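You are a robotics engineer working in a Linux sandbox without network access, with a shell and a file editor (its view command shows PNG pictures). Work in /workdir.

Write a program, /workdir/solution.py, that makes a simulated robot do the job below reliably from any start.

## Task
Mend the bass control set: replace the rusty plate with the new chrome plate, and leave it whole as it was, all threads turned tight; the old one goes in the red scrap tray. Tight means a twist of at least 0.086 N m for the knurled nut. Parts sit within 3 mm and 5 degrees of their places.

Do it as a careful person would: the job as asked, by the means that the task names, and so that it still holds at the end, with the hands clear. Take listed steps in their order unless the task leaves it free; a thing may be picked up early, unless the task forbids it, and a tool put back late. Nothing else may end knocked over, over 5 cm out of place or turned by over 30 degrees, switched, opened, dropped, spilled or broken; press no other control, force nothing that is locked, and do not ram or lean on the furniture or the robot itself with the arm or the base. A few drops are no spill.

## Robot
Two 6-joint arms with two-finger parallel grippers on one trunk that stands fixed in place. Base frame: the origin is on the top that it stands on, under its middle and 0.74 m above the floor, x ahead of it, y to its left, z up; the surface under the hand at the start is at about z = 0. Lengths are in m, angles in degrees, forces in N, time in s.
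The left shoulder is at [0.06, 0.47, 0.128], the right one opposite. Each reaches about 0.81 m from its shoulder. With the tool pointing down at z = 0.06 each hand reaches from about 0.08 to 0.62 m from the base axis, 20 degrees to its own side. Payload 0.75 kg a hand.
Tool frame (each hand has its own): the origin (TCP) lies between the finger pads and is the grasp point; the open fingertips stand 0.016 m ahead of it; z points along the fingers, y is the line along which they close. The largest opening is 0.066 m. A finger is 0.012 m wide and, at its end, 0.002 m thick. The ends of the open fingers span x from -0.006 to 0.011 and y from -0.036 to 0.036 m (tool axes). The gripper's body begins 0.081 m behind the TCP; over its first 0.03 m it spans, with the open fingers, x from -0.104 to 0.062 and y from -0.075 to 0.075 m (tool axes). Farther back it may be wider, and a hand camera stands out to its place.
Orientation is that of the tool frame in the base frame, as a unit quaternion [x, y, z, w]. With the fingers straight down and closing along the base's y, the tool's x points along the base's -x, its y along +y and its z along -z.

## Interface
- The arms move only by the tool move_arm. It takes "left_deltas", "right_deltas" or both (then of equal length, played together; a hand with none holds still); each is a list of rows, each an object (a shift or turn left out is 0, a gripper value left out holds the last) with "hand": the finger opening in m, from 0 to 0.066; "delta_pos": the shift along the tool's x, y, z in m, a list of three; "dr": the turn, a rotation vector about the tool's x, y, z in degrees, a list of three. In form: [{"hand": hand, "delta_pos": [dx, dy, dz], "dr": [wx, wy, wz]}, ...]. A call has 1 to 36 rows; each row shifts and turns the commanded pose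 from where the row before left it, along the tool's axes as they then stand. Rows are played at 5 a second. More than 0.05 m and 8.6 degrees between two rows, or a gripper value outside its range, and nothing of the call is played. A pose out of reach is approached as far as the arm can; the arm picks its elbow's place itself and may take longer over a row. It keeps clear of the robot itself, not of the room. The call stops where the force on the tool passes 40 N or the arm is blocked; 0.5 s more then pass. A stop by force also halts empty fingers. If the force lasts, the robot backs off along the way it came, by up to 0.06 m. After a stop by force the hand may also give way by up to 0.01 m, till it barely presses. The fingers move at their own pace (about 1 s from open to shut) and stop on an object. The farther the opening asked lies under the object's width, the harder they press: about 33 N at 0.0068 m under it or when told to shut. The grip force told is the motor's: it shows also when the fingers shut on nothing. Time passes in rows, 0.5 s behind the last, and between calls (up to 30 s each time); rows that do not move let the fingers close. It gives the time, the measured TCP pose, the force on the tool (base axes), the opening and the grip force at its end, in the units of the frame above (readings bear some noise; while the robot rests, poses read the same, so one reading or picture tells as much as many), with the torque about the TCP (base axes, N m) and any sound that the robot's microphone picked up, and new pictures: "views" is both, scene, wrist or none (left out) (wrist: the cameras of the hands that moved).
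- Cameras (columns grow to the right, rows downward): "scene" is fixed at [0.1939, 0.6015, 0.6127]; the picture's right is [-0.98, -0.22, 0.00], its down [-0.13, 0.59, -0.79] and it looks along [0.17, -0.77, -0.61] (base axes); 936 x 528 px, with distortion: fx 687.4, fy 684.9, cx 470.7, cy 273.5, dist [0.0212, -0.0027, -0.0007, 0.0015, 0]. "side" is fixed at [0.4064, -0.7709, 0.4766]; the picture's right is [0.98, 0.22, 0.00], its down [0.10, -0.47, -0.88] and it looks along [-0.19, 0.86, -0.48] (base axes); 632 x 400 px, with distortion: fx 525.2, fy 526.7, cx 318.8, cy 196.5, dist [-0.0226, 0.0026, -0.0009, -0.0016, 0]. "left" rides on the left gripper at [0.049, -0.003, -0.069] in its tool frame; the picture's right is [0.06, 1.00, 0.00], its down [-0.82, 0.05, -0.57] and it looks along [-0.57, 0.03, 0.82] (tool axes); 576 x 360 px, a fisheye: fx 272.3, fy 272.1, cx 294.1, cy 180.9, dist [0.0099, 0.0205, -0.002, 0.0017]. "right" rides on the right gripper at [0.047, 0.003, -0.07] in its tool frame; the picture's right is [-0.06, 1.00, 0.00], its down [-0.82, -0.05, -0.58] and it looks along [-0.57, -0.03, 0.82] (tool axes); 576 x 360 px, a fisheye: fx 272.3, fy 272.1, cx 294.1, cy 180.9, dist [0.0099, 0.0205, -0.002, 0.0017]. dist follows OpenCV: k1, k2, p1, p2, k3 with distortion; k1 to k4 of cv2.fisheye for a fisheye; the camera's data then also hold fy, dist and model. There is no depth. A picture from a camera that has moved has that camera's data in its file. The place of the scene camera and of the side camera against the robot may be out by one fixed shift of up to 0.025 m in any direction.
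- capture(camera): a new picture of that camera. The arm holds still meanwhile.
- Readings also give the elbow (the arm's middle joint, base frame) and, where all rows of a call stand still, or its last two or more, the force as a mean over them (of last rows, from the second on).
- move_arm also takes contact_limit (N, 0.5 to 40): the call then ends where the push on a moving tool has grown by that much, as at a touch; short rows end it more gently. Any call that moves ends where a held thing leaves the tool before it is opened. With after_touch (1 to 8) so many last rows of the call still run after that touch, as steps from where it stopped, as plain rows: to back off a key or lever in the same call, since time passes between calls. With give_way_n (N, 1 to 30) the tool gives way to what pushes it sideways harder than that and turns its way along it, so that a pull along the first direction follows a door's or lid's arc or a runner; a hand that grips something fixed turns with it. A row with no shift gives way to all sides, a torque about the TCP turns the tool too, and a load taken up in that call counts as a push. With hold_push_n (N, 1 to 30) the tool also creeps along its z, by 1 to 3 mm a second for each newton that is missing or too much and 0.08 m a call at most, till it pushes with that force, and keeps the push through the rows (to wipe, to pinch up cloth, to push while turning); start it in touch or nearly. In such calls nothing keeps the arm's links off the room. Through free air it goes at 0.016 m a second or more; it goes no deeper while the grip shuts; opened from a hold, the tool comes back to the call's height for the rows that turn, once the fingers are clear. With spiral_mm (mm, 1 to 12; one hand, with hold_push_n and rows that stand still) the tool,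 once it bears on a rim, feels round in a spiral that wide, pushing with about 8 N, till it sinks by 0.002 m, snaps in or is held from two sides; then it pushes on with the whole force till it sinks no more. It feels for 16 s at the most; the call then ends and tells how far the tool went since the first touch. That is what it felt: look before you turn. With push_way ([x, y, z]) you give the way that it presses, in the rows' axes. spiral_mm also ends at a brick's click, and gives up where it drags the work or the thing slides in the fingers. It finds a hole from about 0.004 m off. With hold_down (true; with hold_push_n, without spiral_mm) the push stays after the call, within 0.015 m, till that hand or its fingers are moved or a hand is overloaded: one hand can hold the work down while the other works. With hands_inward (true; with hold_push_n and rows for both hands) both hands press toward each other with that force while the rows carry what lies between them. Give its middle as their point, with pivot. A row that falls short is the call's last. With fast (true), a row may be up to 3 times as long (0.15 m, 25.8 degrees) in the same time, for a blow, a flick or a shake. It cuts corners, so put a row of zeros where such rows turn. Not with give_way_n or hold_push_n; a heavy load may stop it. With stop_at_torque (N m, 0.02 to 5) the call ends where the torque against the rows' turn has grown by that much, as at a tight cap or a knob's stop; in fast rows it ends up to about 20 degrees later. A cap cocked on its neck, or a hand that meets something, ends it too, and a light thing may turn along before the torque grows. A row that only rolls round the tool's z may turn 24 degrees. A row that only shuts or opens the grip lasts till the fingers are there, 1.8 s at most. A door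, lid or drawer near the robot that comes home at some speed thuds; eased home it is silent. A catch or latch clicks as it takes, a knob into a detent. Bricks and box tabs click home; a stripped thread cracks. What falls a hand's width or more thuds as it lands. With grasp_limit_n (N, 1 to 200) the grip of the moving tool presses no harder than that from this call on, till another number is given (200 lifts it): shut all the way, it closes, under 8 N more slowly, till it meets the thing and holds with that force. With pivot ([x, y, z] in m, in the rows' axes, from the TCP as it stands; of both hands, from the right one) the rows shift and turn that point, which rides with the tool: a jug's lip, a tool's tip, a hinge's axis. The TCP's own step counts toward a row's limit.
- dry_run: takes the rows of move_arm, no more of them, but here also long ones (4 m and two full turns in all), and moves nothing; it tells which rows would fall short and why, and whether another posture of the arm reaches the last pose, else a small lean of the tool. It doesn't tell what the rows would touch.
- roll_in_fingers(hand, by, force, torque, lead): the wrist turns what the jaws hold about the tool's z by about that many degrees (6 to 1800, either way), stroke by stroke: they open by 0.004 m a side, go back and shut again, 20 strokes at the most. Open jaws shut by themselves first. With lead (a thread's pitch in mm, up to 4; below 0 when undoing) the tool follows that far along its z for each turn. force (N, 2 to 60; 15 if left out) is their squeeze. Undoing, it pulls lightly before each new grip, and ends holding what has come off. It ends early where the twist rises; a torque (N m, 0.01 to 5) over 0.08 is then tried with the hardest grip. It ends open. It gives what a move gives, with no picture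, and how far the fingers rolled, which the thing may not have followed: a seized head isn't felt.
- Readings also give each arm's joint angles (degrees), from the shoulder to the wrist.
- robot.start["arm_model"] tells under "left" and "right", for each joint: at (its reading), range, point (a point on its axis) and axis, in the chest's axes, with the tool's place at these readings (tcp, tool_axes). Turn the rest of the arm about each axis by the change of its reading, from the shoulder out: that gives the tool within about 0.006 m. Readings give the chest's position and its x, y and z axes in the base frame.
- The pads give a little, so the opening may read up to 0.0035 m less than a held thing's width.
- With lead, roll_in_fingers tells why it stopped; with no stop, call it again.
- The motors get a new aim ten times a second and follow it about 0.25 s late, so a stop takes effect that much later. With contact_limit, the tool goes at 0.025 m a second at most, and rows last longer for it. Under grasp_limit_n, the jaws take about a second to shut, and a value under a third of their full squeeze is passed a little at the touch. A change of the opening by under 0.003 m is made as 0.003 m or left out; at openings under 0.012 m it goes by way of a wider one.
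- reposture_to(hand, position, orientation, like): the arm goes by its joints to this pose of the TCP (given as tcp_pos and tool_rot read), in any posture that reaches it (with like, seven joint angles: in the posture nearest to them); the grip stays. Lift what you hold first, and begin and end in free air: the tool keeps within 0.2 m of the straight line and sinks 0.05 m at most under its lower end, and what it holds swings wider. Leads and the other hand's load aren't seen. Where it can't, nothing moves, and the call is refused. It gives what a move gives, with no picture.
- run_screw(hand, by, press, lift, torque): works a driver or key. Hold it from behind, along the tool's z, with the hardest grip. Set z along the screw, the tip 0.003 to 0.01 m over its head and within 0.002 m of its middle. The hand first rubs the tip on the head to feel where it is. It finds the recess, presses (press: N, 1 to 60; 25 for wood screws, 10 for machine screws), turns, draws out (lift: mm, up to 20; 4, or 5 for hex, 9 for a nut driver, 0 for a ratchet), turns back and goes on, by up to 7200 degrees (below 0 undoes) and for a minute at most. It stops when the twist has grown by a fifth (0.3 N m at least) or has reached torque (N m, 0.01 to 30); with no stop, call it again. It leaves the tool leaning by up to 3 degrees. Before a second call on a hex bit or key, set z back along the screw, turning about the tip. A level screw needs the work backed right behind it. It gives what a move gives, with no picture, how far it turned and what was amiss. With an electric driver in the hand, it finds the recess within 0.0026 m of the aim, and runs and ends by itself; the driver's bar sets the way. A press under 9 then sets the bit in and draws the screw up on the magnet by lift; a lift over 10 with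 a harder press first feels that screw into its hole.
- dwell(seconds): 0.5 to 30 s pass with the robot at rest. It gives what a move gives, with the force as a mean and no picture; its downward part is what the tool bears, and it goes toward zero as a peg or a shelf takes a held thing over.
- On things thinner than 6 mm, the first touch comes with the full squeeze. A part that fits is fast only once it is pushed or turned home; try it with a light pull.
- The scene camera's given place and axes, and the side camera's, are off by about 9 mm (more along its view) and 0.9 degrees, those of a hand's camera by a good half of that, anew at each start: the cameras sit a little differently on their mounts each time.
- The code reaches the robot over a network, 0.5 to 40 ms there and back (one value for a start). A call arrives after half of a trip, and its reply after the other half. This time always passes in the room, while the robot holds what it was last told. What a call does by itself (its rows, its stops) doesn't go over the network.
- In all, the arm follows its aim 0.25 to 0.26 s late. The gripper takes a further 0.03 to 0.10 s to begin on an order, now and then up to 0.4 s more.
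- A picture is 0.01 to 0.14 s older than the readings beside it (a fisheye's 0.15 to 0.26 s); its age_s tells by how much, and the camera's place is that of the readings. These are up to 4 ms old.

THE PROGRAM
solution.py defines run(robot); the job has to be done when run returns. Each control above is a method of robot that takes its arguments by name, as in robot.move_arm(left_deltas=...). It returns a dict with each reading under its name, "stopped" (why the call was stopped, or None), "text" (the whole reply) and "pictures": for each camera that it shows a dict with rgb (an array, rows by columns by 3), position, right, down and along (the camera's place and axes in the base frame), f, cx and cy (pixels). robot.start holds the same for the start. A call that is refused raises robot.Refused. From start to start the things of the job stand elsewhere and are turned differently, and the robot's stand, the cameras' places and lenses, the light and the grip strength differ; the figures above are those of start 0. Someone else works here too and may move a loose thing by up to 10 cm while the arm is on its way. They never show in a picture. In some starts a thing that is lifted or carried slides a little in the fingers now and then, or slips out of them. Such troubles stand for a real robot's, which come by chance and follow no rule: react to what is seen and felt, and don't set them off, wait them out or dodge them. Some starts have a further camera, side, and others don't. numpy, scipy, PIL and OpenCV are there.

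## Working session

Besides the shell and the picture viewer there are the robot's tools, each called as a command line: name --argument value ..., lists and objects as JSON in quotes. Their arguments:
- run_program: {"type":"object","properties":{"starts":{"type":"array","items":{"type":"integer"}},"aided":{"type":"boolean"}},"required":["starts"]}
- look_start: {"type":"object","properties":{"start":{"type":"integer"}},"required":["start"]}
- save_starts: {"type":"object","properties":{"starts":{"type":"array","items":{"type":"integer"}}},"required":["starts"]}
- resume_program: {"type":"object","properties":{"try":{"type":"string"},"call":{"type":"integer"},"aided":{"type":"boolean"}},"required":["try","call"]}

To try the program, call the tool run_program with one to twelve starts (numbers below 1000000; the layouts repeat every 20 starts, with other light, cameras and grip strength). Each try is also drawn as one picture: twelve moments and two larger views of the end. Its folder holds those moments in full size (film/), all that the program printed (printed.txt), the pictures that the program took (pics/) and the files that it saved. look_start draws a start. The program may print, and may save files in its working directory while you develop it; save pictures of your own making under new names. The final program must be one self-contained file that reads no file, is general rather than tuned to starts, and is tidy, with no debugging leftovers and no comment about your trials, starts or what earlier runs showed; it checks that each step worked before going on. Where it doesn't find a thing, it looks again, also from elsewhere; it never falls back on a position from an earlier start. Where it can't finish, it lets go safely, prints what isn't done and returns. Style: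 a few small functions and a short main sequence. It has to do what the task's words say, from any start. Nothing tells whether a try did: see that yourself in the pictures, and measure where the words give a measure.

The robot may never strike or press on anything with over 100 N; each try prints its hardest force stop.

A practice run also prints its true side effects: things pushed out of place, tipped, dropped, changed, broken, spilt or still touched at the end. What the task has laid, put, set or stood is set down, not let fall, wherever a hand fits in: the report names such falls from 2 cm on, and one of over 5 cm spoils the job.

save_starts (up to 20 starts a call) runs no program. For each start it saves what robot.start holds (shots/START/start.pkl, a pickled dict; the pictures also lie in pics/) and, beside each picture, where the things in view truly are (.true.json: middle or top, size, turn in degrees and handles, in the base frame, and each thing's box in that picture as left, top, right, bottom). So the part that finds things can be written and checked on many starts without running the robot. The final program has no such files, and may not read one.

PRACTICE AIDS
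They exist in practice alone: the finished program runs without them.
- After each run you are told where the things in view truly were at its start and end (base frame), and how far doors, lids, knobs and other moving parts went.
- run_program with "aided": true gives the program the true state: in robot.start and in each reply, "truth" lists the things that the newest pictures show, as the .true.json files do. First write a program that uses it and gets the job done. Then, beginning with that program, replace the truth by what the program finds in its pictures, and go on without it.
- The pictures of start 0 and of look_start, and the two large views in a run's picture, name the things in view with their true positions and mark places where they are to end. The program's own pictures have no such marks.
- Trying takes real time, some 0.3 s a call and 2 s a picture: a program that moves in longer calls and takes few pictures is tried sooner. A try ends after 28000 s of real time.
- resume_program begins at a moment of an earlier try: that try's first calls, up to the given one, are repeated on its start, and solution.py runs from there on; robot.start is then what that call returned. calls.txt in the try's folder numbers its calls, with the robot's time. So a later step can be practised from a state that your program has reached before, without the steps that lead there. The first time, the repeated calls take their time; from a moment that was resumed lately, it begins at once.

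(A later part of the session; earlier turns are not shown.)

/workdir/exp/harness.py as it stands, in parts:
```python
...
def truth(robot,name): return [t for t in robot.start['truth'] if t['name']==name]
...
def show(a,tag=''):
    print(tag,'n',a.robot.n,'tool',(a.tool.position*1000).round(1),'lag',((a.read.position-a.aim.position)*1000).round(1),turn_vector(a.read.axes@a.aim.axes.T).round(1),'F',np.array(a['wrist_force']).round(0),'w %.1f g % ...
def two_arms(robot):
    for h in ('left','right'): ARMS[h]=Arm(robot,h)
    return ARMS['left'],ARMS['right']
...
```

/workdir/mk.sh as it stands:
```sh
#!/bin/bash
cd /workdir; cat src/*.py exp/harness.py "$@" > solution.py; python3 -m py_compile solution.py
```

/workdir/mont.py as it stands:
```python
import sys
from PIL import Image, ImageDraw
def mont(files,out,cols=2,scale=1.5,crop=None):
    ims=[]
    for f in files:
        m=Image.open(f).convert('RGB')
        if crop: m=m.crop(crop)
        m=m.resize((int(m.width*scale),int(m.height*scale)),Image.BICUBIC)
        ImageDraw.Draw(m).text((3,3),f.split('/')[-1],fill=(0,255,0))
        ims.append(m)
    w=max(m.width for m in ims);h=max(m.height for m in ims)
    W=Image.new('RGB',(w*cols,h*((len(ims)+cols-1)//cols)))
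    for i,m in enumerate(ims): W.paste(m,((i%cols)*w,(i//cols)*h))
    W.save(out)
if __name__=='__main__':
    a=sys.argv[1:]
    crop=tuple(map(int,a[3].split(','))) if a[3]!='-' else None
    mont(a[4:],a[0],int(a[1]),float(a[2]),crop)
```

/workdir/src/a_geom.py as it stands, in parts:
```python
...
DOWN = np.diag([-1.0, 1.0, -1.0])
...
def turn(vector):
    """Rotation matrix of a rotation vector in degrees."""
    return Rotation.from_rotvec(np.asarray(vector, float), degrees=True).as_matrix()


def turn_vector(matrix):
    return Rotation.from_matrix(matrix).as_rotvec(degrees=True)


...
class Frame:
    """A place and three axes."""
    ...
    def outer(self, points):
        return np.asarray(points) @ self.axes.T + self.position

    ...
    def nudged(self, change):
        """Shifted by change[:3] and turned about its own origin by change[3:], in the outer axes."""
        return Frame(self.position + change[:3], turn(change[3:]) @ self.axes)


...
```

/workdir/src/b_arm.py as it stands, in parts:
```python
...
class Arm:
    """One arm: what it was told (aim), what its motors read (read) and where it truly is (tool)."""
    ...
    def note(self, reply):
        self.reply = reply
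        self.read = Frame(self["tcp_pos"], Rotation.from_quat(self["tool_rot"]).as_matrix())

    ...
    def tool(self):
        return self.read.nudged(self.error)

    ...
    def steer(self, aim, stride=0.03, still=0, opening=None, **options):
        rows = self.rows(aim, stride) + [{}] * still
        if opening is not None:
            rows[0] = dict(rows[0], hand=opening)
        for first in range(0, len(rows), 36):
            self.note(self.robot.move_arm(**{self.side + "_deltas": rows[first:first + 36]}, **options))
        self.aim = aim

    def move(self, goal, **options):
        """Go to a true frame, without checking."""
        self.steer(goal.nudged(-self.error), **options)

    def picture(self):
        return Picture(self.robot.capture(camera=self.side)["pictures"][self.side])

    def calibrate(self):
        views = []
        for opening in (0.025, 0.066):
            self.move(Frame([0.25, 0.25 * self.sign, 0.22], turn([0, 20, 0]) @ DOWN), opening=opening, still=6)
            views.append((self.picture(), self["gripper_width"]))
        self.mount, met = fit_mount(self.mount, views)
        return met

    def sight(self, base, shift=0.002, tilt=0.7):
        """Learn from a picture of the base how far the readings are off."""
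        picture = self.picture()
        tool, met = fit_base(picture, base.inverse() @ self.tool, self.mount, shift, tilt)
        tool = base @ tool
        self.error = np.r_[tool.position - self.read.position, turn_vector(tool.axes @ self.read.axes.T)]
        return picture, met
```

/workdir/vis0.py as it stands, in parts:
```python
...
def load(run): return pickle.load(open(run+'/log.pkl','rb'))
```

View /workdir/pics/m.png

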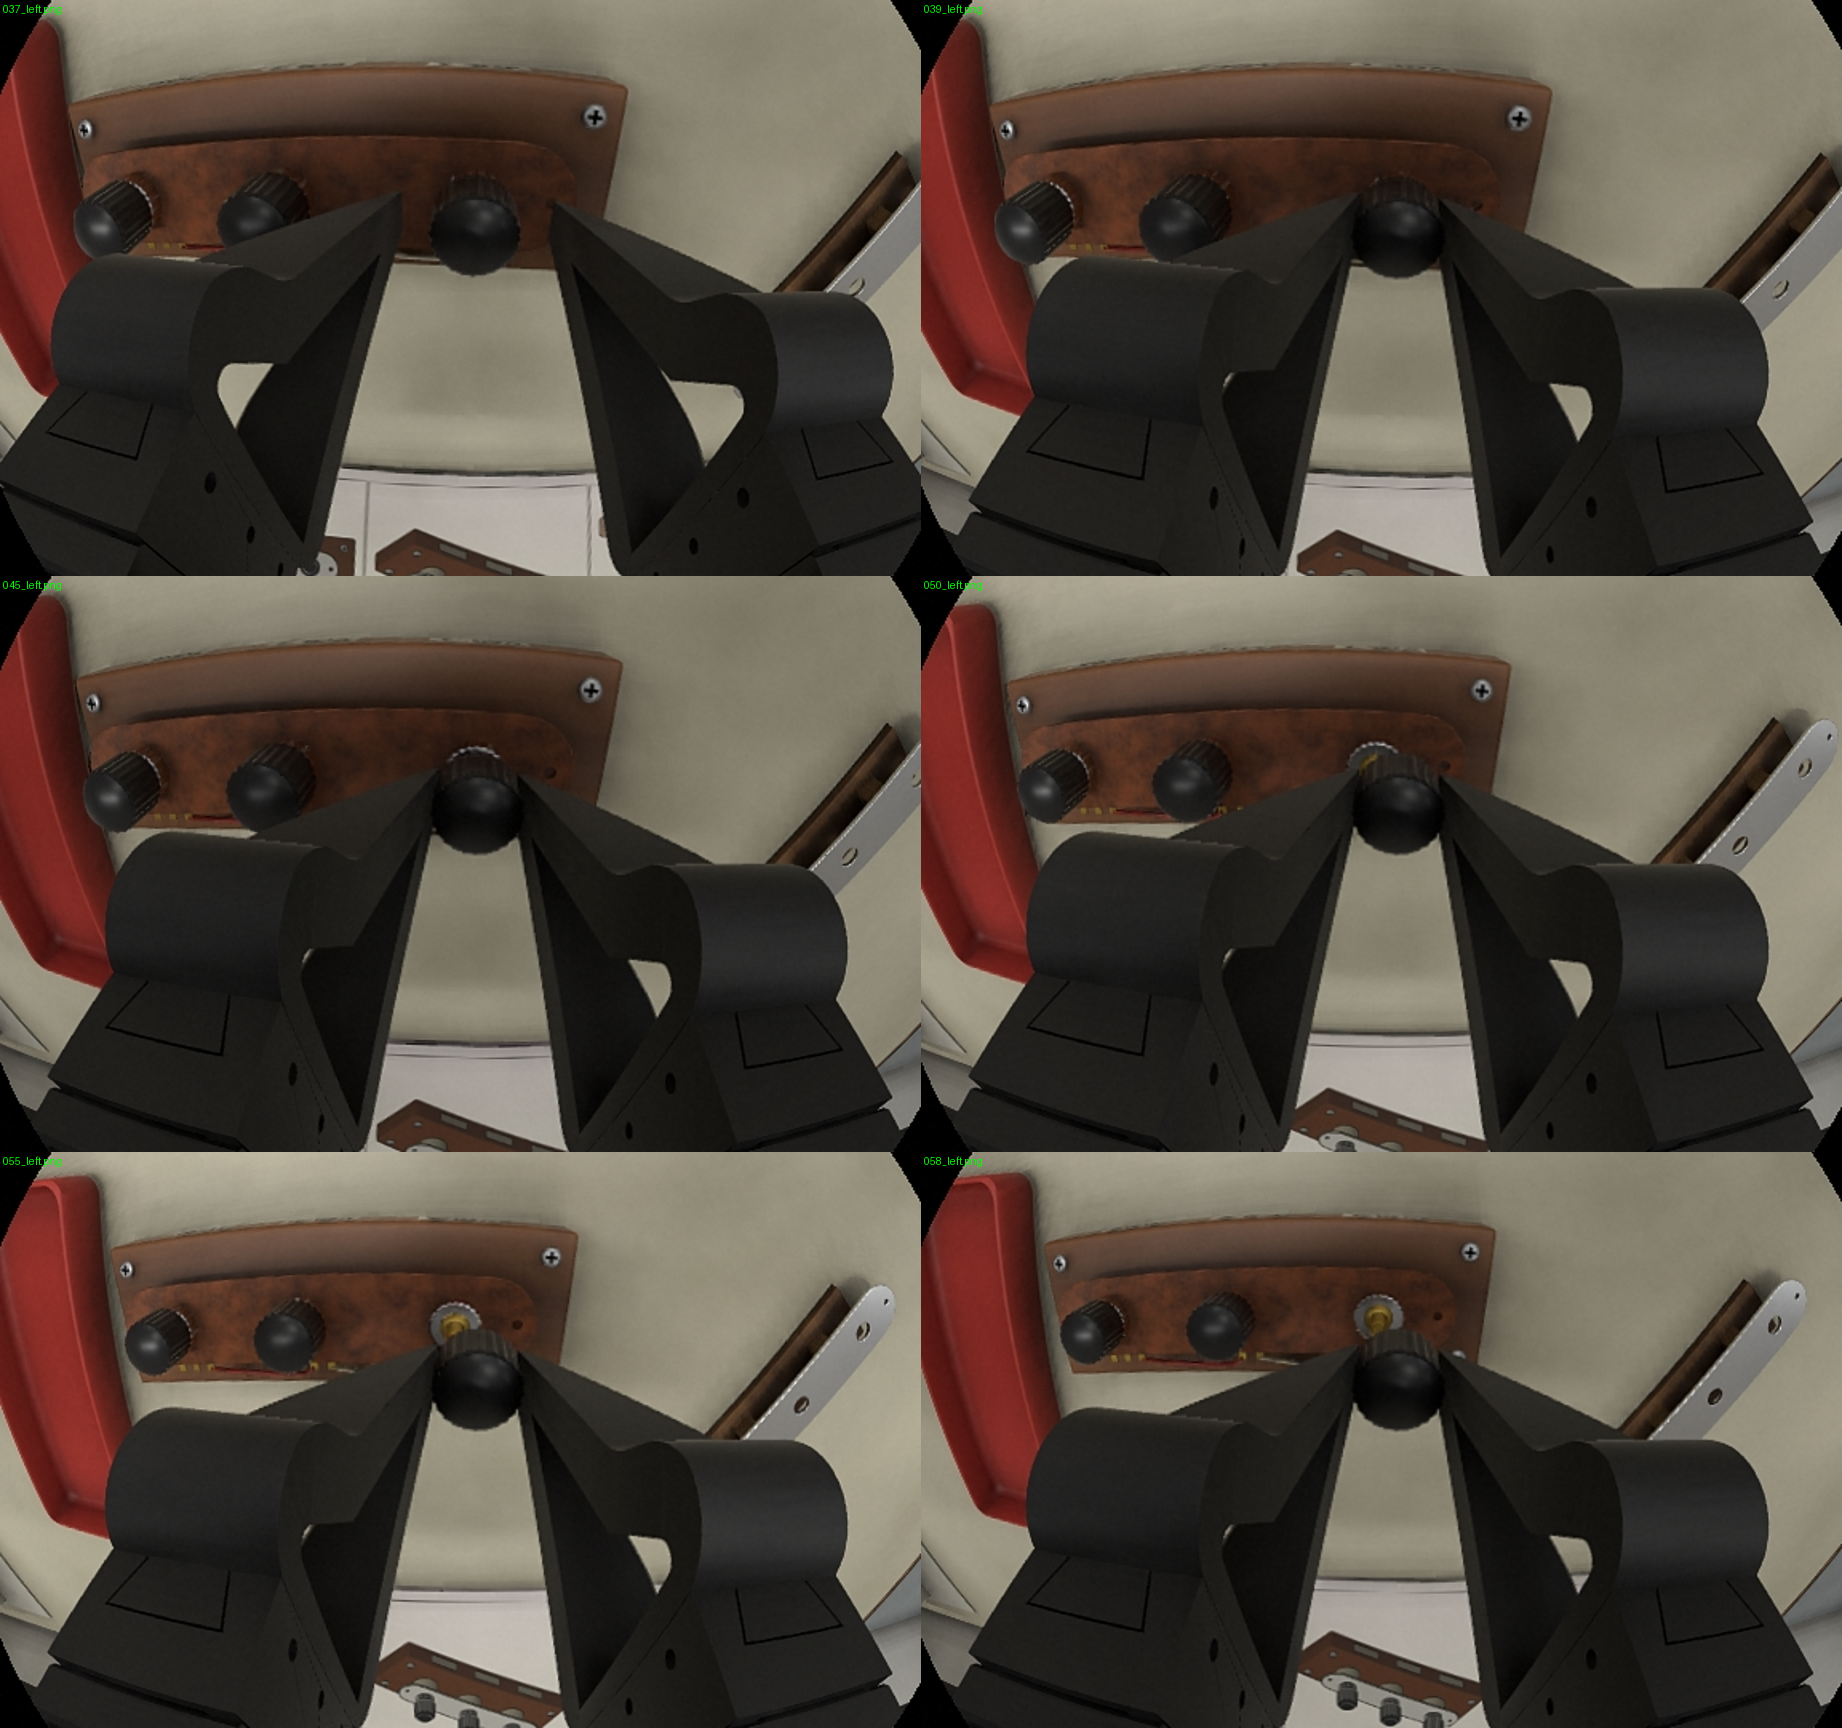

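```bash
cd /workdir && cat >> exp/harness.py <<'E'
def sync(a):
    a.aim=a.read
    a.note(a.robot.reposture_to(hand=a.side,position=a.aim.position.tolist(),orientation=Rotation.from_matrix(a.aim.axes).as_quat().tolist(),like=a['joint angles']))
def level(a,axes):
    a.steer(Frame(a.aim.position,axes@a.tool.axes.T@a.aim.axes))
def funnel2(a,goal,base=None,height=0.02,step=0.0025,gain=0.6,verbose=False,look=True,start=True):
    if start:
        a.move(goal.nudged([0,0,height+0.025,0,0,0]))
    a.steer(a.aim.nudged([0,0,-0.012,0,0,0]),stride=0.004)
    if base is not None: a.sight(base)
    for i in range(40):
        e=goal.position-a.tool.position; w=turn_vector(goal.axes@a.tool.axes.T)
        if verbose: print('   ',(e*1000).round(1),w.round(1))
        if e[2]>-0.0005: break
        if i==0: a.steer(a.aim.nudged(np.r_[e[0],e[1],-step,w]))
        else: a.steer(a.aim.nudged([gain*e[0],gain*e[1],max(e[2],-step*(2 if e[2]<-height else 1)),0,0,0]))
    return e*1000,w
def text(r): return ' / '.join(l for l in r['text'].split('\n') if not l.startswith(('left_','right_','chest','time')))
def begin(robot):
    L,R=two_arms(robot)
    base=Frame(np.array(truth(robot,'rusty plate')[0]['centre'])*[1,1,0],np.eye(3))
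    print(R.calibrate(),L.calibrate())
    return L,R,base
def stash(**k):
    _pk.dump(dict(k,arms={h:{n:((v.position,v.axes) if isinstance(v,Frame) else v) for n,v in vars(a).items() if n not in('robot','reply')} for h,a in ARMS.items()}),open('/workdir/stash_%s.pkl'%k['name'],'wb'))
    print('stash',k['name'],'at call',ARMS['left'].robot.n)
def unstash(robot,name):
    D=_pk.load(open('/workdir/stash_%s.pkl'%name,'rb'))
    for h,d in D['arms'].items():
        a=Arm.__new__(Arm); a.robot=robot
        for n,v in d.items(): setattr(a,n,Frame(*v) if isinstance(v,tuple) else v)
        a.note(robot.dwell(seconds=0.5)); ARMS[h]=a
    return ARMS['left'],ARMS['right'],D
E
cat > exp/m2.py <<'E'
def main(robot):
    L,R,base=begin(robot)
    a=L; pot=base.outer([0,0.052,0])
    a.move(Frame(pot+[0,0,0.17],DOWN),still=3); a.sight(base,0.008,4)
    a.steer(a.aim,opening=0.036,still=4)
    g=Frame(pot+[0.003,0,0.064],DOWN)
    print(funnel2(a,g,base)); a.sight(base); show(a,'at')
    a.steer(a.aim,opening=0.0,still=6); show(a,'grip'); held=a.tool.position-pot
    a.steer(a.aim.nudged([0,0,0.06,0,0,0]),stride=0.005); show(a,'off')
    for off in ([0,0,0],[0.001,0,0],[0,-0.002,0]):
        print('offset',off,funnel2(a,Frame(pot+held+off+[0,0,0.016],DOWN),base))
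        for i in range(11):
            a.steer(a.aim.nudged([0,0,-0.003,0,0,0])); print('   ',((a.tool.position-pot-held)*1000).round(1),np.array(a['wrist_force']).round(0),text(a.reply))
        a.picture()
        a.steer(a.aim.nudged([0,0,0.07,0,0,0]),stride=0.005); show(a,'off')
    park=pot+[-0.075,0,0]
    a.move(Frame(park+held+[0,0,0.03],DOWN))
    print(funnel2(a,Frame(park+held+[0,0,-0.044+0.003],DOWN),base))
    for i in range(4): a.steer(a.aim.nudged([0,0,-0.002,0,0,0])); show(a,'down')
    a.picture(); a.steer(a.aim,opening=0.036,still=5); a.picture()
    a.steer(a.aim.nudged([0,0,0.06,0,0,0]),stride=0.01); a.picture()
    a.steer(a.aim.nudged([0,0,0.04,0,0,0]),opening=0.028)
    print(funnel2(a,Frame(pot+[0.001,0,0.0535],DOWN),base)); a.sight(base); show(a,'nut')
    stash(name='nut',base=base.position)
    r=robot.roll_in_fingers(hand='left',by=-720,lead=-1.0,force=30); a.note(r); show(a,'rolled'); print(text(r),r['time'],a['joint angles']); a.picture()
E
./mk.sh exp/m2.py
```

```text
(no output)
```

run_program --starts '[4]' --aided true

```text
start 4: the program ran to its end; ended at 229 s after 157 calls; force stops 0; side effects: cp plate old is still touched; picture: runs/010_start4/film.png
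truly, at the start (base frame, m): chrome plate middle [0.296, 0.291, 0.019], turned -29.0 degrees; knurled nut middle [0.266, 0.112, 0.039], turned -90.0 degrees; dome knob middle [0.266, 0.112, 0.053], turned -90.0 degrees; knurled nut middle [0.266, 0.06, 0.039], turned -90.0 degrees; dome knob middle [0.266, 0.06, 0.053], turned -90.0 degrees; knurled nut middle [0.266, 0.008, 0.039], turned -90.0 degrees; dome knob middle [0.266, 0.008, 0.053], turned -90.0 degrees; rusty plate middle [0.266, 0.06, 0.035], turned -90.0 degrees; red scrap tray top [0.298, -0.105, 0.004], turned 82.0 degrees; scrap tray middle [0.298, -0.105, 0.014], turned 82.0 degrees; plate rest middle [0.296, 0.291, 0.009], turned -119.0 degrees; leaflet middle [0.549, 0.128, 0.133], turned -90.0 degrees; keeper bar middle [0.306, -0.38, 0.018], turned -90.0 degrees; keeper bar middle [0.251, -0.38, 0.018], turned -90.0 degrees; ribbed board middle [0.251, -0.38, 0.007], turned -90.0 degrees; ferrite bar middle [0.196, -0.38, 0.018], turned -90.0 degrees
truly, at the end (base frame, m): chrome plate middle [0.296, 0.291, 0.019], turned -29.0 degrees; knurled nut middle [0.266, 0.112, 0.039], turned 42.0 degrees; dome knob middle [0.188, 0.111, 0.009], turned -91.0 degrees; knurled nut middle [0.266, 0.06, 0.039], turned -90.0 degrees; dome knob middle [0.266, 0.06, 0.053], turned -90.0 degrees; knurled nut middle [0.266, 0.008, 0.039], turned -90.0 degrees; dome knob middle [0.266, 0.008, 0.053], turned -90.0 degrees; rusty plate middle [0.266, 0.06, 0.035], turned -90.0 degrees; red scrap tray top [0.298, -0.105, 0.004], turned 82.0 degrees; plate rest middle [0.296, 0.291, 0.009], turned -119.0 degrees; scrap tray middle [0.298, -0.105, 0.014], turned 82.0 degrees; keeper bar middle [0.251,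 -0.38, 0.018], turned -90.0 degrees; keeper bar middle [0.306, -0.38, 0.018], turned -90.0 degrees; ferrite bar middle [0.196, -0.38, 0.018], turned -90.0 degrees; ribbed board middle [0.251, -0.38, 0.007], turned -90.0 degrees; leaflet middle [0.549, 0.128, 0.133], turned -90.0 degrees
nap
    [ 0.7  0.1 -1. ] [-4.  6. 25.] left joints allow a turn about the tool's z of: [220.0, -120.0]
    [ 1.   0.1 -2. ] [-5.  8. 27.] left joints allow a turn about the tool's z of: [220.0, -120.0]
off n 83 tool [267.  115.8 103.1] lag [-1.9  0.1 -8.5] [ 1.3  0.5 -0.1] F [ 0. -1. -6.] w 18.8 g 33 
offset [0, -0.002, 0] (array([ 0.33, -0.02,  0.87]), array([ 0.59,  0.57, -0.15]))
    [ 0.1 -2.3 11.8] [ 0. -0.  3.] left joints allow a turn about the tool's z of: [220.0, -120.0]
    [-0.4 -1.8  9.1] [ 0. -1.  4.] left joints allow a turn about the tool's z of: [220.0, -120.0]
    [-0.1 -2.2  8.5] [-0. -1.  9.] left joints allow a turn about the tool's z of: [220.0, -120.0]
    [-0.1 -2.2  8.5] [ 1. -2. 14.] left joints allow a turn about the tool's z of: [220.0, -120.0]
    [-0.1 -2.1  8.5] [-2.  1. 17.] left joints allow a turn about the tool's z of: [220.0, -120.0]
    [-0.1 -2.1  8.5] [-3.  4. 22.] left joints allow a turn about the tool's z of: [220.0, -120.0]
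    [-0.  -2.1  8.2] [-4.  4. 26.] left joints allow a turn about the tool's z of: [220.0, -120.0]
    [ 0.4 -2.1  7.1] [-4.  7. 27.] left joints allow a turn about the tool's z of: [220.0, -120.0]
    [ 2.2 -5.1  5.8] [-4.  4. 26.] left joints allow a turn about the tool's z of: [220.0, -120.0]
    [ 2.9 -6.2  5.5] [-4.  6. 28.] left joints allow a turn about the tool's z of: [220.0, -120.0]
    [ 3.6 -6.   0.5] [-1.  4. 24.] left joints allow a turn about the tool's z of: [220.0, -120.0]
off n 112 tool [267.2 114.1 101.9] lag [ 0.4  0.1 -8.2] [1.3 0.1 0.3] F [ 0.  0. -6.] w 16.8 g 33 
(array([ 0.39, -0.7 ,  0.33]), array([-0.03,  0.4 , -0.24]))
down n 129 tool [192.8 112.3  19.8] lag [ 5.6 -3.8  5. ] [-0.3 -1.1  0.3] F [ 1. -1.  4.] w 16.8 g 32 
down n 130 tool [193.1 112.2  17.9] lag [ 5.9 -3.9  5.1] [-0.3 -1.1  0.3] F [ 1. -1.  3.] w 16.8 g 33 
down n 131 tool [193.  111.6  17.2] lag [ 5.8 -4.5  6.4] [-0.3 -1.1  0.3] F [1. 1. 9.] w 16.8 g 33 
down n 132 tool [193.  111.6  17.2] lag [ 5.8 -4.5  8.4] [-0.3 -1.2  0.3] F [ 0.  1. 12.] w 16.8 g 33 
(array([-0.64, -0.08, -0.07]), array([0.15, 0.24, 0.21]))
nut n 155 tool [266.9 112.2  53. ] lag [ 6.  -3.6  6.4] [-0.2 -0.7 -0.1] F [ 3. -2.  6.] w 27.8 g 0 
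stash nut at call 155
rolled n 156 tool [264.8 110.6  46.1] lag [ 3.9 -5.2 -0.5] [  3.1  -3.7 102. ] F [ 2. -3.  4.] w 33.9 g 33 the arm has no room for the strokes
fingers rolled: -132.0 / strokes: 5 / stopped: the arm has no room for the strokes 229.1 [59.0, 19.4, 0.0, 100.1, 0.5, 63.1, 155.0]
```

```bash
cd /workdir && head -46 runs/010_start4/printed.txt
```

```text
0.875 0.881578947368421
(array([-0.56,  0.24, -0.18]), array([-0.08,  0.15,  0.09]))
at n 26 tool [268.8 111.7  63.6] lag [ 4.9 -0.8  4.3] [-0.3 -0.8 -0.1] F [2. 0. 3.] w 36.2 g 0 
grip n 27 tool [268.2 112.2  63.1] lag [ 4.3 -0.3  3.8] [-0.2 -0.6  0.1] F [1. 0. 5.] w 19.1 g 33 
off n 28 tool [264.9 116.  109.1] lag [  1.    3.5 -10.2] [1.5 0.5 0.1] F [ 2.  0. -6.] w 19.1 g 33 
offset [0, 0, 0] (array([-0.78,  0.45, -0.12]), array([ 0.29,  0.43, -0.11]))
    [ 0.6 -0.2 13.3] [-0.  0.  3.] left joints allow a turn about the tool's z of: [220.0, -120.0]
    [ 0.4  0.1 10.3] [ 1. -1.  4.] left joints allow a turn about the tool's z of: [220.0, -120.0]
    [ 0.3 -0.2  7.3] [ 0. -1.  3.] left joints allow a turn about the tool's z of: [220.0, -120.0]
    [ 0.2 -0.1  4.1] [ 0. -1.  3.] left joints allow a turn about the tool's z of: [220.0, -120.0]
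    [ 0.3 -0.   2. ] [-1. -1.  6.] left joints allow a turn about the tool's z of: [220.0, -120.0]
    [ 0.3 -0.   1.9] [-2.  2. 10.] left joints allow a turn about the tool's z of: [220.0, -120.0]
    [ 0.3 -0.   1.7] [-1.  0. 16.] left joints allow a turn about the tool's z of: [220.0, -120.0]
    [0.3 0.2 0.6] [-3.  2. 17.] left joints allow a turn about the tool's z of: [220.0, -120.0] / heard: snap
    [0.3 0.1 0.4] [-4.  4. 24.] left joints allow a turn about the tool's z of: [220.0, -120.0]
    [ 0.3  0.2 -0.1] [-4.  5. 23.] left joints allow a turn about the tool's z of: [220.0, -120.0]
    [ 0.6  0.1 -1. ] [-5.  7. 27.] left joints allow a turn about the tool's z of: [220.0, -120.0]
off n 55 tool [266.5 115.1 103. ] lag [-1.8  0.4 -9.2] [1.5 0.4 0.1] F [-0. -1. -6.] w 18.8 g 32 
offset [0.001, 0, 0] (array([-0.74, -0.18, -0.16]), array([0.5 , 0.37, 0.11]))
    [ 2.   0.2 14.2] [-2. -2.  3.] left joints allow a turn about the tool's z of: [220.0, -120.0]
    [ 1.7  0.4 10.8] [-0. -2.  4.] left joints allow a turn about the tool's z of: [220.0, -120.0]
    [ 1.4 -0.1  8.7] [-1. -1.  6.] left joints allow a turn about the tool's z of: [220.0, -120.0]
    [ 0.9 -0.   4.9] [-1. -0.  5.] left joints allow a turn about the tool's z of: [220.0, -120.0]
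    [ 1.  -0.1  2.1] [ 0. -1.  4.] left joints allow a turn about the tool's z of: [220.0, -120.0]
    [ 0.8 -0.   0.3] [ 0. -1.  6.] left joints allow a turn about the tool's z of: [220.0, -120.0]
    [ 0.8 -0.1  0.1] [-1. -2. 14.] left joints allow a turn about the tool's z of: [220.0, -120.0]
    [ 0.7 -0.  -0. ] [-1.  1. 18.] left joints allow a turn about the tool's z of: [220.0, -120.0]
    [ 0.7  0.1 -0.9] [-3.  3. 21.] left joints allow a turn about the tool's z of: [220.0, -120.0] / heard: snap
    [ 0.7  0.1 -1. ] [-4.  6. 25.] left joints allow a turn about the tool's z of: [220.0, -120.0]
    [ 1.   0.1 -2. ] [-5.  8. 27.] left joints allow a turn about the tool's z of: [220.0, -120.0]
off n 83 tool [267.  115.8 103.1] lag [-1.9  0.1 -8.5] [ 1.3  0.5 -0.1] F [ 0. -1. -6.] w 18.8 g 33 
offset [0, -0.002, 0] (array([ 0.33, -0.02,  0.87]), array([ 0.59,  0.57, -0.15]))
    [ 0.1 -2.3 11.8] [ 0. -0.  3.] left joints allow a turn about the tool's z of: [220.0, -120.0]
    [-0.4 -1.8  9.1] [ 0. -1.  4.] left joints allow a turn about the tool's z of: [220.0, -120.0]
    [-0.1 -2.2  8.5] [-0. -1.  9.] left joints allow a turn about the tool's z of: [220.0, -120.0]
    [-0.1 -2.2  8.5] [ 1. -2. 14.] left joints allow a turn about the tool's z of: [220.0, -120.0]
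    [-0.1 -2.1  8.5] [-2.  1. 17.] left joints allow a turn about the tool's z of: [220.0, -120.0]
    [-0.1 -2.1  8.5] [-3.  4. 22.] left joints allow a turn about the tool's z of: [220.0, -120.0]
    [-0.  -2.1  8.2] [-4.  4. 26.] left joints allow a turn about the tool's z of: [220.0, -120.0]
    [ 0.4 -2.1  7.1] [-4.  7. 27.] left joints allow a turn about the tool's z of: [220.0, -120.0]
    [ 2.2 -5.1  5.8] [-4.  4. 26.] left joints allow a turn about the tool's z of: [220.0, -120.0]
    [ 2.9 -6.2  5.5] [-4.  6. 28.] left joints allow a turn about the tool's z of: [220.0, -120.0]
    [ 3.6 -6.   0.5] [-1.  4. 24.] left joints allow a turn about the tool's z of: [220.0, -120.0]
off n 112 tool [267.2 114.1 101.9] lag [ 0.4  0.1 -8.2] [1.3 0.1 0.3] F [ 0.  0. -6.] w 16.8 g 33 
(array([ 0.39, -0.7 ,  0.33]), array([-0.03,  0.4 , -0.24]))
down n 129 tool [192.8 112.3  19.8] lag [ 5.6 -3.8  5. ] [-0.3 -1.1  0.3] F [ 1. -1.  4.] w 16.8 g 32 
```

```bash
cd /workdir && sed -i "s/if not l.startswith(('left_','right_','chest','time'))/if not l.startswith(('left_','right_','chest','time','left joints','right joints'))/" exp/harness.py && cat > exp/m3.py <<'E'
def roll(a,angle,shift=(0,0,0),**k):
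    n=int(np.ceil(abs(angle)/23.9)); rows=[{'dr':[0,0,angle/n]} for i in range(n)]
    a.note(a.robot.move_arm(**{a.side+'_deltas':rows},**k)); a.aim=Frame(a.aim.position,a.aim.axes@turn([0,0,angle]))
def mf(a):
    a.note(a.robot.dwell(seconds=1)); return np.array(a['mean force'])
def main(robot):
    L,R,D=unstash(robot,'nut'); a=L; base=Frame(D['base'],np.eye(3)); pot=base.outer([0,0.052,0])
    show(a,'start'); print(mf(a),a['torque'])
    u=np.array([0.5,-0.866,0])
    a.steer(a.aim.nudged(np.r_[u*0.002+[0,0,0.006],-0.8,-0.5,0])); show(a,'relax'); print(mf(a),a['torque'])
    for ang in (90,-180,180,-180,180):
        roll(a,ang); show(a,'free roll'); print(a['torque'])
    for i in range(14):
        a.steer(a.aim,opening=0.0,still=1); show(a,'shut')
        roll(a,-180); show(a,'undo'); print(a['torque'],text(a.reply))
        if i%2: a.picture()
        if a.tool.position[2]>0.0625: break
        a.steer(a.aim,opening=0.026,still=1)
        roll(a,180); show(a,'back')
        a.steer(a.aim.nudged([0,0,0.0005,0,0,0]))
E
./mk.sh exp/m3.py
```

```text
(no output)
```

resume_program --try "runs/010_start4" --call 155 --aided true

```text
start 4: the program ran to its end; ended at 254 s after 87 calls; force stops 0; side effects: none; picture: runs/011_start4/film.png
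truly, at the start (base frame, m): chrome plate middle [0.296, 0.291, 0.019], turned -29.0 degrees; knurled nut middle [0.266, 0.112, 0.039], turned -90.0 degrees; dome knob middle [0.266, 0.112, 0.053], turned -90.0 degrees; knurled nut middle [0.266, 0.06, 0.039], turned -90.0 degrees; dome knob middle [0.266, 0.06, 0.053], turned -90.0 degrees; knurled nut middle [0.266, 0.008, 0.039], turned -90.0 degrees; dome knob middle [0.266, 0.008, 0.053], turned -90.0 degrees; rusty plate middle [0.266, 0.06, 0.035], turned -90.0 degrees; red scrap tray top [0.298, -0.105, 0.004], turned 82.0 degrees; scrap tray middle [0.298, -0.105, 0.014], turned 82.0 degrees; plate rest middle [0.296, 0.291, 0.009], turned -119.0 degrees; leaflet middle [0.549, 0.128, 0.133], turned -90.0 degrees; keeper bar middle [0.306, -0.38, 0.018], turned -90.0 degrees; keeper bar middle [0.251, -0.38, 0.018], turned -90.0 degrees; ribbed board middle [0.251, -0.38, 0.007], turned -90.0 degrees; ferrite bar middle [0.196, -0.38, 0.018], turned -90.0 degrees
truly, at the end (base frame, m): chrome plate middle [0.296, 0.291, 0.019], turned -29.0 degrees; knurled nut middle [0.266, 0.112, 0.044], turned -97.0 degrees; dome knob middle [0.188, 0.111, 0.009], turned -91.0 degrees; knurled nut middle [0.266, 0.06, 0.039], turned -90.0 degrees; dome knob middle [0.266, 0.06, 0.053], turned -90.0 degrees; knurled nut middle [0.266, 0.008, 0.039], turned -90.0 degrees; dome knob middle [0.266, 0.008, 0.053], turned -90.0 degrees; rusty plate middle [0.266, 0.06, 0.035], turned -90.0 degrees; plate rest middle [0.296, 0.291, 0.009], turned -119.0 degrees; scrap tray middle [0.298, -0.105, 0.014], turned 82.0 degrees; keeper bar middle [0.251, -0.38, 0.018], turned -90.0 degrees; keeper bar middle [0.306,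 -0.38, 0.018], turned -90.0 degrees; ferrite bar middle [0.196, -0.38, 0.018], turned -90.0 degrees; ribbed board middle [0.251, -0.38, 0.007], turned -90.0 degrees; leaflet middle [0.549, 0.128, 0.133], turned -90.0 degrees; pickup shell middle [0.311, -0.56, 0.011], turned -90.0 degrees
 tool [265.3 111.6  55.6] lag [ 3.4 -2.5 -0. ] [ 0.5 -0.4 -1.1] F [ 2. -4. -0.] w 15.7 g 33 
[0.01, -0.15, -0.13] 
back n 47 tool [265.2 112.1  55.8] lag [ 3.3 -2.   0.2] [ 0.6 -0.3  0.7] F [ 0. -1.  0.] w 25.5 g 0 
shut n 49 tool [265.4 111.8  55.8] lag [ 3.5 -2.3 -0.3] [ 0.4 -0.3  0.3] F [ 3. -6.  1.] w 15.7 g 32 
undo n 50 tool [265.3 111.4  55.8] lag [ 3.4 -2.7 -0.3] [ 0.4 -0.5 -0.8] F [ 1. -2. -0.] w 15.7 g 33 
[0.12, -0.06, -0.11] 
back n 53 tool [264.  111.8  56.4] lag [ 2.1 -2.3  0.3] [ 0.6 -0.2  0.4] F [ 1. -2. -1.] w 25.5 g 0 
shut n 55 tool [265.3 112.   56.3] lag [ 3.4 -2.1 -0.3] [ 0.5 -0.4  0.1] F [ 2. -1. -1.] w 15.7 g 33 
undo n 56 tool [265.2 111.4  56.5] lag [ 3.3 -2.7 -0.1] [ 0.4 -0.5 -0.9] F [ 2. -2.  0.] w 15.7 g 33 
[0.11, 0.01, -0.09] 
back n 58 tool [264.9 111.4  56.1] lag [ 3.  -2.7 -0.5] [ 0.3 -0.5  0.6] F [ 0. -2. -1.] w 25.5 g 0 
shut n 60 tool [265.3 112.1  56.6] lag [ 3.4 -2.  -0.5] [ 0.6 -0.5  0.2] F [ 2. -4.  1.] w 15.7 g 33 
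undo n 61 tool [265.2 110.9  56.6] lag [ 3.3 -3.2 -0.5] [ 0.2 -0.5 -0.9] F [ 1. -1.  0.] w 15.7 g 33 
[0.12, 0.07, -0.06] 
back n 64 tool [264.4 112.5  57. ] lag [ 2.5 -1.6 -0.1] [ 0.7 -0.3  0.6] F [ 1. -0. -1.] w 25.5 g 0 
shut n 66 tool [265.3 112.1  56.9] lag [ 3.4 -2.  -0.7] [ 0.5 -0.4  0.1] F [ 2. -3. -0.] w 15.7 g 33 
undo n 67 tool [265.4 111.   57.1] lag [ 3.5 -3.1 -0.5] [ 0.4 -0.5 -0.9] F [ 2. -3.  1.] w 15.7 g 33 
[0.1, -0.01, -0.11] 
back n 69 tool [265.  112.2  57.4] lag [ 3.1 -1.9 -0.2] [ 0.7 -0.4  0.5] F [ 2. -3.  0.] w 25.5 g 0 
shut n 71 tool [265.3 112.   57.4] lag [ 3.4 -2.1 -0.7] [ 0.5 -0.3  0.3] F [ 0. -2.  1.] w 15.7 g 32 
undo n 72 tool [265.3 110.9  57.7] lag [ 3.4 -3.2 -0.4] [ 0.3 -0.4 -0.7] F [ 3. -5. -0.] w 15.7 g 33 
[0.1, -0.11, -0.18] 
back n 75 tool [264.3 111.5  57.8] lag [ 2.4 -2.6 -0.3] [ 0.4 -0.2  0.6] F [ 2. -4.  0.] w 25.5 g 0 
shut n 77 tool [265.3 111.8  57.9] lag [ 3.4 -2.3 -0.7] [ 0.5 -0.4  0.2] F [-0. -1. -0.] w 15.7 g 33 
undo n 78 tool [265.  111.3  58.1] lag [ 3.1 -2.8 -0.5] [ 0.3 -0.2 -0.7] F [ 1. -3.  1.] w 15.7 g 33 
[-0.03, -0.02, -0.1] 
back n 80 tool [264.6 112.6  58.2] lag [ 2.7 -1.5 -0.4] [ 0.7 -0.3  0.5] F [-2.  3. -1.] w 25.5 g 0 
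shut n 82 tool [265.3 112.   58.6] lag [ 3.4 -2.1 -0.5] [ 0.5 -0.4  0.1] F [ 2. -3. -0.] w 15.4 g 33 
undo n 83 tool [265.3 111.   58.6] lag [ 3.4 -3.1 -0.5] [ 0.3 -0.3 -0.7] F [ 2. -3. -0.] w 15.4 g 33 
[0.15, 0.01, -0.12] 
back n 86 tool [264.7 111.8  58.7] lag [ 2.8 -2.3 -0.4] [ 0.6 -0.3  0.6] F [ 0. -1. -2.] w 25.5 g 0
```

```bash
cd /workdir && ls runs; head -46 runs/011*/printed.txt
```

```text
002_start0
003_start0
003_start1
003_start14
003_start17
003_start19
003_start4
003_start5
003_start9
004_start0
004_start5
005_start0
006_start4
007_start4
008_start4
009_start4
010_start4
011_start4
start n 2 tool [267.2 112.4  53. ] lag [ 6.3 -3.4  6.4] [-0.2 -0.7 -0.2] F [ 3. -1.  5.] w 27.8 g 0 
[ 1.93 -0.93  5.93] [0.14, 0.14, -0.1]
relax n 4 tool [267.1 112.4  53. ] lag [ 5.2 -1.7  0.4] [ 0.6 -0.2 -0.2] F [ 2. -0. -1.] w 27.8 g 0 
[ 1.73 -1.36  0.46] [0.09, 0.14, -0.07]
free roll n 6 tool [264.8 110.1  52.9] lag [ 2.9 -4.   0.3] [ 0.3 -0.3  0.7] F [ 3. -6.  1.] w 27.8 g 0 
[-0.07, 0.02, 0.12]
free roll n 7 tool [266.6 111.6  52.9] lag [ 4.7 -2.5  0.3] [ 0.3 -0.3 -0.7] F [ 5. -6.  2.] w 27.8 g 0 
[0.0, 0.05, -0.12]
free roll n 8 tool [266.1 111.6  53. ] lag [ 4.2 -2.5  0.4] [ 0.3 -0.3  1. ] F [ 3. -4.  0.] w 27.8 g 0 
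[0.08, 0.05, 0.07]
free roll n 9 tool [265.7 112.   53.2] lag [ 3.8 -2.1  0.6] [ 0.3 -0.4 -0.3] F [ 2. -3.  1.] w 27.8 g 0 
[0.07, 0.09, -0.09]
free roll n 10 tool [265.9 111.   53.1] lag [ 4.  -3.1  0.5] [ 0.  -0.4  0.8] F [ 2. -2. -1.] w 27.8 g 0 
[0.06, 0.0, 0.08]
shut n 11 tool [265.4 111.   53.1] lag [ 3.5 -3.1  0.5] [ 0.1 -0.3  0.1] F [ 2. -5.  0.] w 15.7 g 33 
undo n 12 tool [265.4 112.3  53.5] lag [ 3.5 -1.8  0.9] [ 0.5 -0.2 -0.7] F [ 1. -0.  2.] w 15.7 g 33 
[-0.06, -0.22, -0.13] 
back n 14 tool [265.2 111.5  53.3] lag [ 3.3 -2.6  0.7] [ 0.3 -0.3  0.3] F [ 2. -3. -0.] w 25.5 g 0 
shut n 16 tool [265.3 112.6  53.5] lag [ 3.4 -1.5  0.4] [ 0.6 -0.3  0.1] F [ 0.  0. -1.] w 15.7 g 33 
undo n 17 tool [265.3 110.8  53.9] lag [ 3.4 -3.3  0.8] [ 0.3 -0.6 -1.1] F [ 0. -1. -1.] w 15.7 g 34 
[0.06, -0.04, -0.11] 
back n 20 tool [264.7 111.6  53.6] lag [ 2.8 -2.5  0.5] [ 0.3 -0.4  0.2] F [ 1. -1.  0.] w 25.5 g 0 
shut n 22 tool [265.2 111.7  53.6] lag [ 3.3 -2.4 -0. ] [ 0.3 -0.4  0.1] F [ 2. -2.  0.] w 15.7 g 33 
undo n 23 tool [265.2 111.5  53.9] lag [ 3.3 -2.6  0.3] [ 0.4 -0.3 -0.7] F [ 2. -3.  1.] w 15.7 g 33 
[0.04, -0.16, -0.16] 
back n 25 tool [265.  111.6  54. ] lag [ 3.1 -2.5  0.4] [ 0.4 -0.3  0.7] F [-1. -1. -1.] w 25.5 g 0 
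shut n 27 tool [265.3 112.3  54.1] lag [ 3.4 -1.8 -0. ] [ 0.5 -0.3  0.2] F [ 0.  1. -0.] w 15.7 g 33 
undo n 28 tool [265.4 110.6  54.3] lag [ 3.5 -3.5  0.2] [ 0.2 -0.5 -0.7] F [ 2. -4.  0.] w 15.7 g 32 
[-0.02, -0.15, -0.19] 
back n 31 tool [264.7 111.9  54.4] lag [ 2.8 -2.2  0.3] [ 0.5 -0.4  0.7] F [-2.  1. -1.] w 25.5 g 0 
shut n 33 tool [265.4 111.5  54.5] lag [ 3.5 -2.6 -0.1] [ 0.4 -0.5  0.1] F [ 2. -3.  1.] w 15.7 g 33 
undo n 34 tool [265.4 111.2  54.9] lag [ 3.5 -2.9  0.3] [ 0.4 -0.5 -0.9] F [ 2. -3.  1.] w 15.7 g 34 
[0.11, 0.02, -0.08] 
back n 36 tool [265.1 111.3  54.9] lag [ 3.2 -2.8  0.3] [ 0.3 -0.4  0.4] F [-0. -1. -0.] w 25.5 g 0 
shut n 38 tool [265.3 112.4  54.9] lag [ 3.4 -1.7 -0.2] [ 0.6 -0.3 -0.1] F [1. 0. 1.] w 15.7 g 34 
undo n 39 tool [265.3 110.7  55.2] lag [ 3.4 -3.4  0.1] [ 0.2 -0.5 -0.6] F [ 3. -5.  1.] w 15.7 g 33 
[0.04, -0.15, -0.16] 
back n 42 tool [264.  111.9  55.3] lag [ 2.1 -2.2  0.2] [ 0.6 -0.   0.5] F [ 0. -0. -1.] w 25.5 g 0 
shut n 44 tool [265.3 111.5  55.3] lag [ 3.4 -2.6 -0.3] [ 0.3 -0.3  0.1] F [ 2. -4.  1.] w 15.7 g 33 
undo n 45 tool [265.3 111.6  55.6] lag [ 3.4 -2.5 -0. ] [ 0.5 -0.4 -1.1] F [ 2. -4. -0.] w 15.7 g 33 
[0.01, -0.15, -0.13] 
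back n 47 tool [265.2 112.1  55.8] lag [ 3.3 -2.   0.2] [ 0.6 -0.3  0.7] F [ 0. -1.  0.] w 25.5 g 0 
shut n 49 tool [265.4 111.8  55.8] lag [ 3.5 -2.3 -0.3] [ 0.4 -0.3  0.3] F [ 3. -6.  1.] w 15.7 g 32 
undo n 50 tool [265.3 111.4  55.8] lag [ 3.4 -2.7 -0.3] [ 0.4 -0.5 -0.8] F [ 1. -2. -0.] w 15.7 g 33 
[0.12, -0.06, -0.11] 
back n 53 tool [264.  111.8  56.4] lag [ 2.1 -2.3  0.3] [ 0.6 -0.2  0.4] F [ 1. -2. -1.] w 25.5 g 0 
```

```bash
cd /workdir && cat >> exp/harness.py <<'E'
def roll(a,angle,rate=23.9,**k):
    n=int(np.ceil(abs(angle)/rate)); rows=[{'dr':[0,0,angle/n]} for i in range(n)]
    a.note(a.robot.move_arm(**{a.side+'_deltas':rows},**k)); a.aim=Frame(a.aim.position,a.aim.axes@turn([0,0,angle]))
def mf(a):
    a.note(a.robot.dwell(seconds=1)); return np.array(a['mean force'])
def dz(a,z,**k): a.steer(a.aim.nudged([0,0,z,0,0,0]),**k)
E
cat > exp/m4.py <<'E'
def main(robot):
    L,R,D=unstash(robot,'nut'); a=L; base=Frame(D['base'],np.eye(3)); pot=base.outer([0,0.052,0])
    u=np.array([0.5,-0.866,0])
    a.steer(a.aim.nudged(np.r_[u*0.002+[0,0,0.006],-0.8,-0.5,0]))
    roll(a,90)
    for i in range(24):
        a.steer(a.aim,opening=0.0,still=1)
        roll(a,-180); z=a.tool.position[2]
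        dz(a,0.011,stride=0.004); z2=a.tool.position[2]; print(i,'z %.1f up %.1f'%(z*1000,(z2-z)*1000),a['wrist_force'],a['gripper_width'],text(a.reply))
        if z2-z>0.002: break
        dz(a,-0.0106,stride=0.004)
        a.steer(a.aim,opening=0.026,still=1)
        roll(a,180)
    a.picture()
    dz(a,0.03,stride=0.004); show(a,'off'); a.picture()
    roll(a,90); show(a); a.picture()
    stash(name='nutoff',base=base.position)
    a.steer(a.aim.nudged([0.02,0,0,0,0,0])); a.picture()
    a.steer(a.aim.nudged([0,0,0,0,-25,0])); a.picture()
    a.steer(a.aim.nudged([-0.08,0,0,0,25,0])); a.picture()
E
./mk.sh exp/m4.py
```

```text
(no output)
```

resume_program --try "runs/010_start4" --call 155 --aided true

```text
start 4: the program ran to its end; ended at 257 s after 90 calls; force stops 0; side effects: cp nut0 is still touched; picture: runs/012_start4/film.png
truly, at the start (base frame, m): chrome plate middle [0.296, 0.291, 0.019], turned -29.0 degrees; knurled nut middle [0.266, 0.112, 0.039], turned -90.0 degrees; dome knob middle [0.266, 0.112, 0.053], turned -90.0 degrees; knurled nut middle [0.266, 0.06, 0.039], turned -90.0 degrees; dome knob middle [0.266, 0.06, 0.053], turned -90.0 degrees; knurled nut middle [0.266, 0.008, 0.039], turned -90.0 degrees; dome knob middle [0.266, 0.008, 0.053], turned -90.0 degrees; rusty plate middle [0.266, 0.06, 0.035], turned -90.0 degrees; red scrap tray top [0.298, -0.105, 0.004], turned 82.0 degrees; scrap tray middle [0.298, -0.105, 0.014], turned 82.0 degrees; plate rest middle [0.296, 0.291, 0.009], turned -119.0 degrees; leaflet middle [0.549, 0.128, 0.133], turned -90.0 degrees; keeper bar middle [0.306, -0.38, 0.018], turned -90.0 degrees; keeper bar middle [0.251, -0.38, 0.018], turned -90.0 degrees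; ribbed board middle [0.251, -0.38, 0.007], turned -90.0 degrees; ferrite bar middle [0.196, -0.38, 0.018], turned -90.0 degrees
truly, at the end (base frame, m): chrome plate middle [0.296, 0.291, 0.019], turned -29.0 degrees; knurled nut middle [0.203, 0.115, 0.079], turned -23.0 degrees; dome knob middle [0.188, 0.111, 0.009], turned -91.0 degrees; knurled nut middle [0.266, 0.06, 0.039], turned -90.0 degrees; dome knob middle [0.266, 0.06, 0.053], turned -90.0 degrees; knurled nut middle [0.266, 0.008, 0.039], turned -90.0 degrees; dome knob middle [0.266, 0.008, 0.053], turned -90.0 degrees; rusty plate middle [0.266, 0.06, 0.035], turned -90.0 degrees; red scrap tray top [0.298, -0.105, 0.004], turned 82.0 degrees; plate rest middle [0.296, 0.291, 0.009], turned -119.0 degrees; keeper bar middle [0.251, -0.38, 0.018], turned -90.0 degrees; keeper bar middle [0.306, -0.38, 0.018], turned -90.0 degrees; ferrite bar middle [0.196, -0.38, 0.018], turned -90.0 degrees; ribbed board middle [0.251, -0.38, 0.007], turned -90.0 degrees; scrap tray middle [0.298, -0.105, 0.014], turned 82.0 degrees; leaflet middle [0.549, 0.128, 0.133], turned -90.0 degrees
0 z 53.2 up 0.1 [1.9, -0.3, -19.7] 0.0157 
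1 z 53.8 up 0.1 [1.7, -1.9, -19.2] 0.0157 
2 z 54.2 up 0.0 [2.3, -3.2, -19.2] 0.0157 
3 z 54.7 up 0.0 [3.7, -6.0, -18.3] 0.0157 
4 z 55.3 up 0.1 [2.8, -5.2, -18.8] 0.0157 
5 z 55.6 up 0.2 [1.9, -3.1, -19.3] 0.0157 
6 z 56.4 up 1.1 [-0.5, 0.2, -18.2] 0.0157 
7 z 56.5 up 0.7 [2.5, -3.7, -18.8] 0.0154 
8 z 57.6 up 1.0 [1.1, 0.5, -14.5] 0.0151 
9 z 58.2 up 0.1 [0.4, -0.3, -18.6] 0.0145 
10 z 59.1 up 0.0 [1.8, -3.1, -18.8] 0.0145 
11 z 59.4 up 0.1 [0.8, -0.7, -19.2] 0.0145 
12 z 59.7 up 3.8 [1.4, -2.0, -7.1] 0.0145 
off n 81 tool [263.2 114.1  92.7] lag [ 1.3 -0.  -5.7] [ 1.3  0.2 -0.3] F [ 1. -0. -6.] w 14.5 g 33 
 n 83 tool [263.2 113.8  94.8] lag [ 1.3 -0.3 -3.6] [1.4 0.3 0.4] F [ 1. -1. -4.] w 14.5 g 33 
stash nutoff at call 84
```

```bash
cd /workdir && tail -3 runs/012*/calls.txt; python3 mont.py pics/m.png 3 2 144,40,444,260 $(ls runs/012_start4/pics/*left.png | tail -6)
```

```text
243 255.3 s capture
244 256.7 s move_arm
245 256.7 s capture
```

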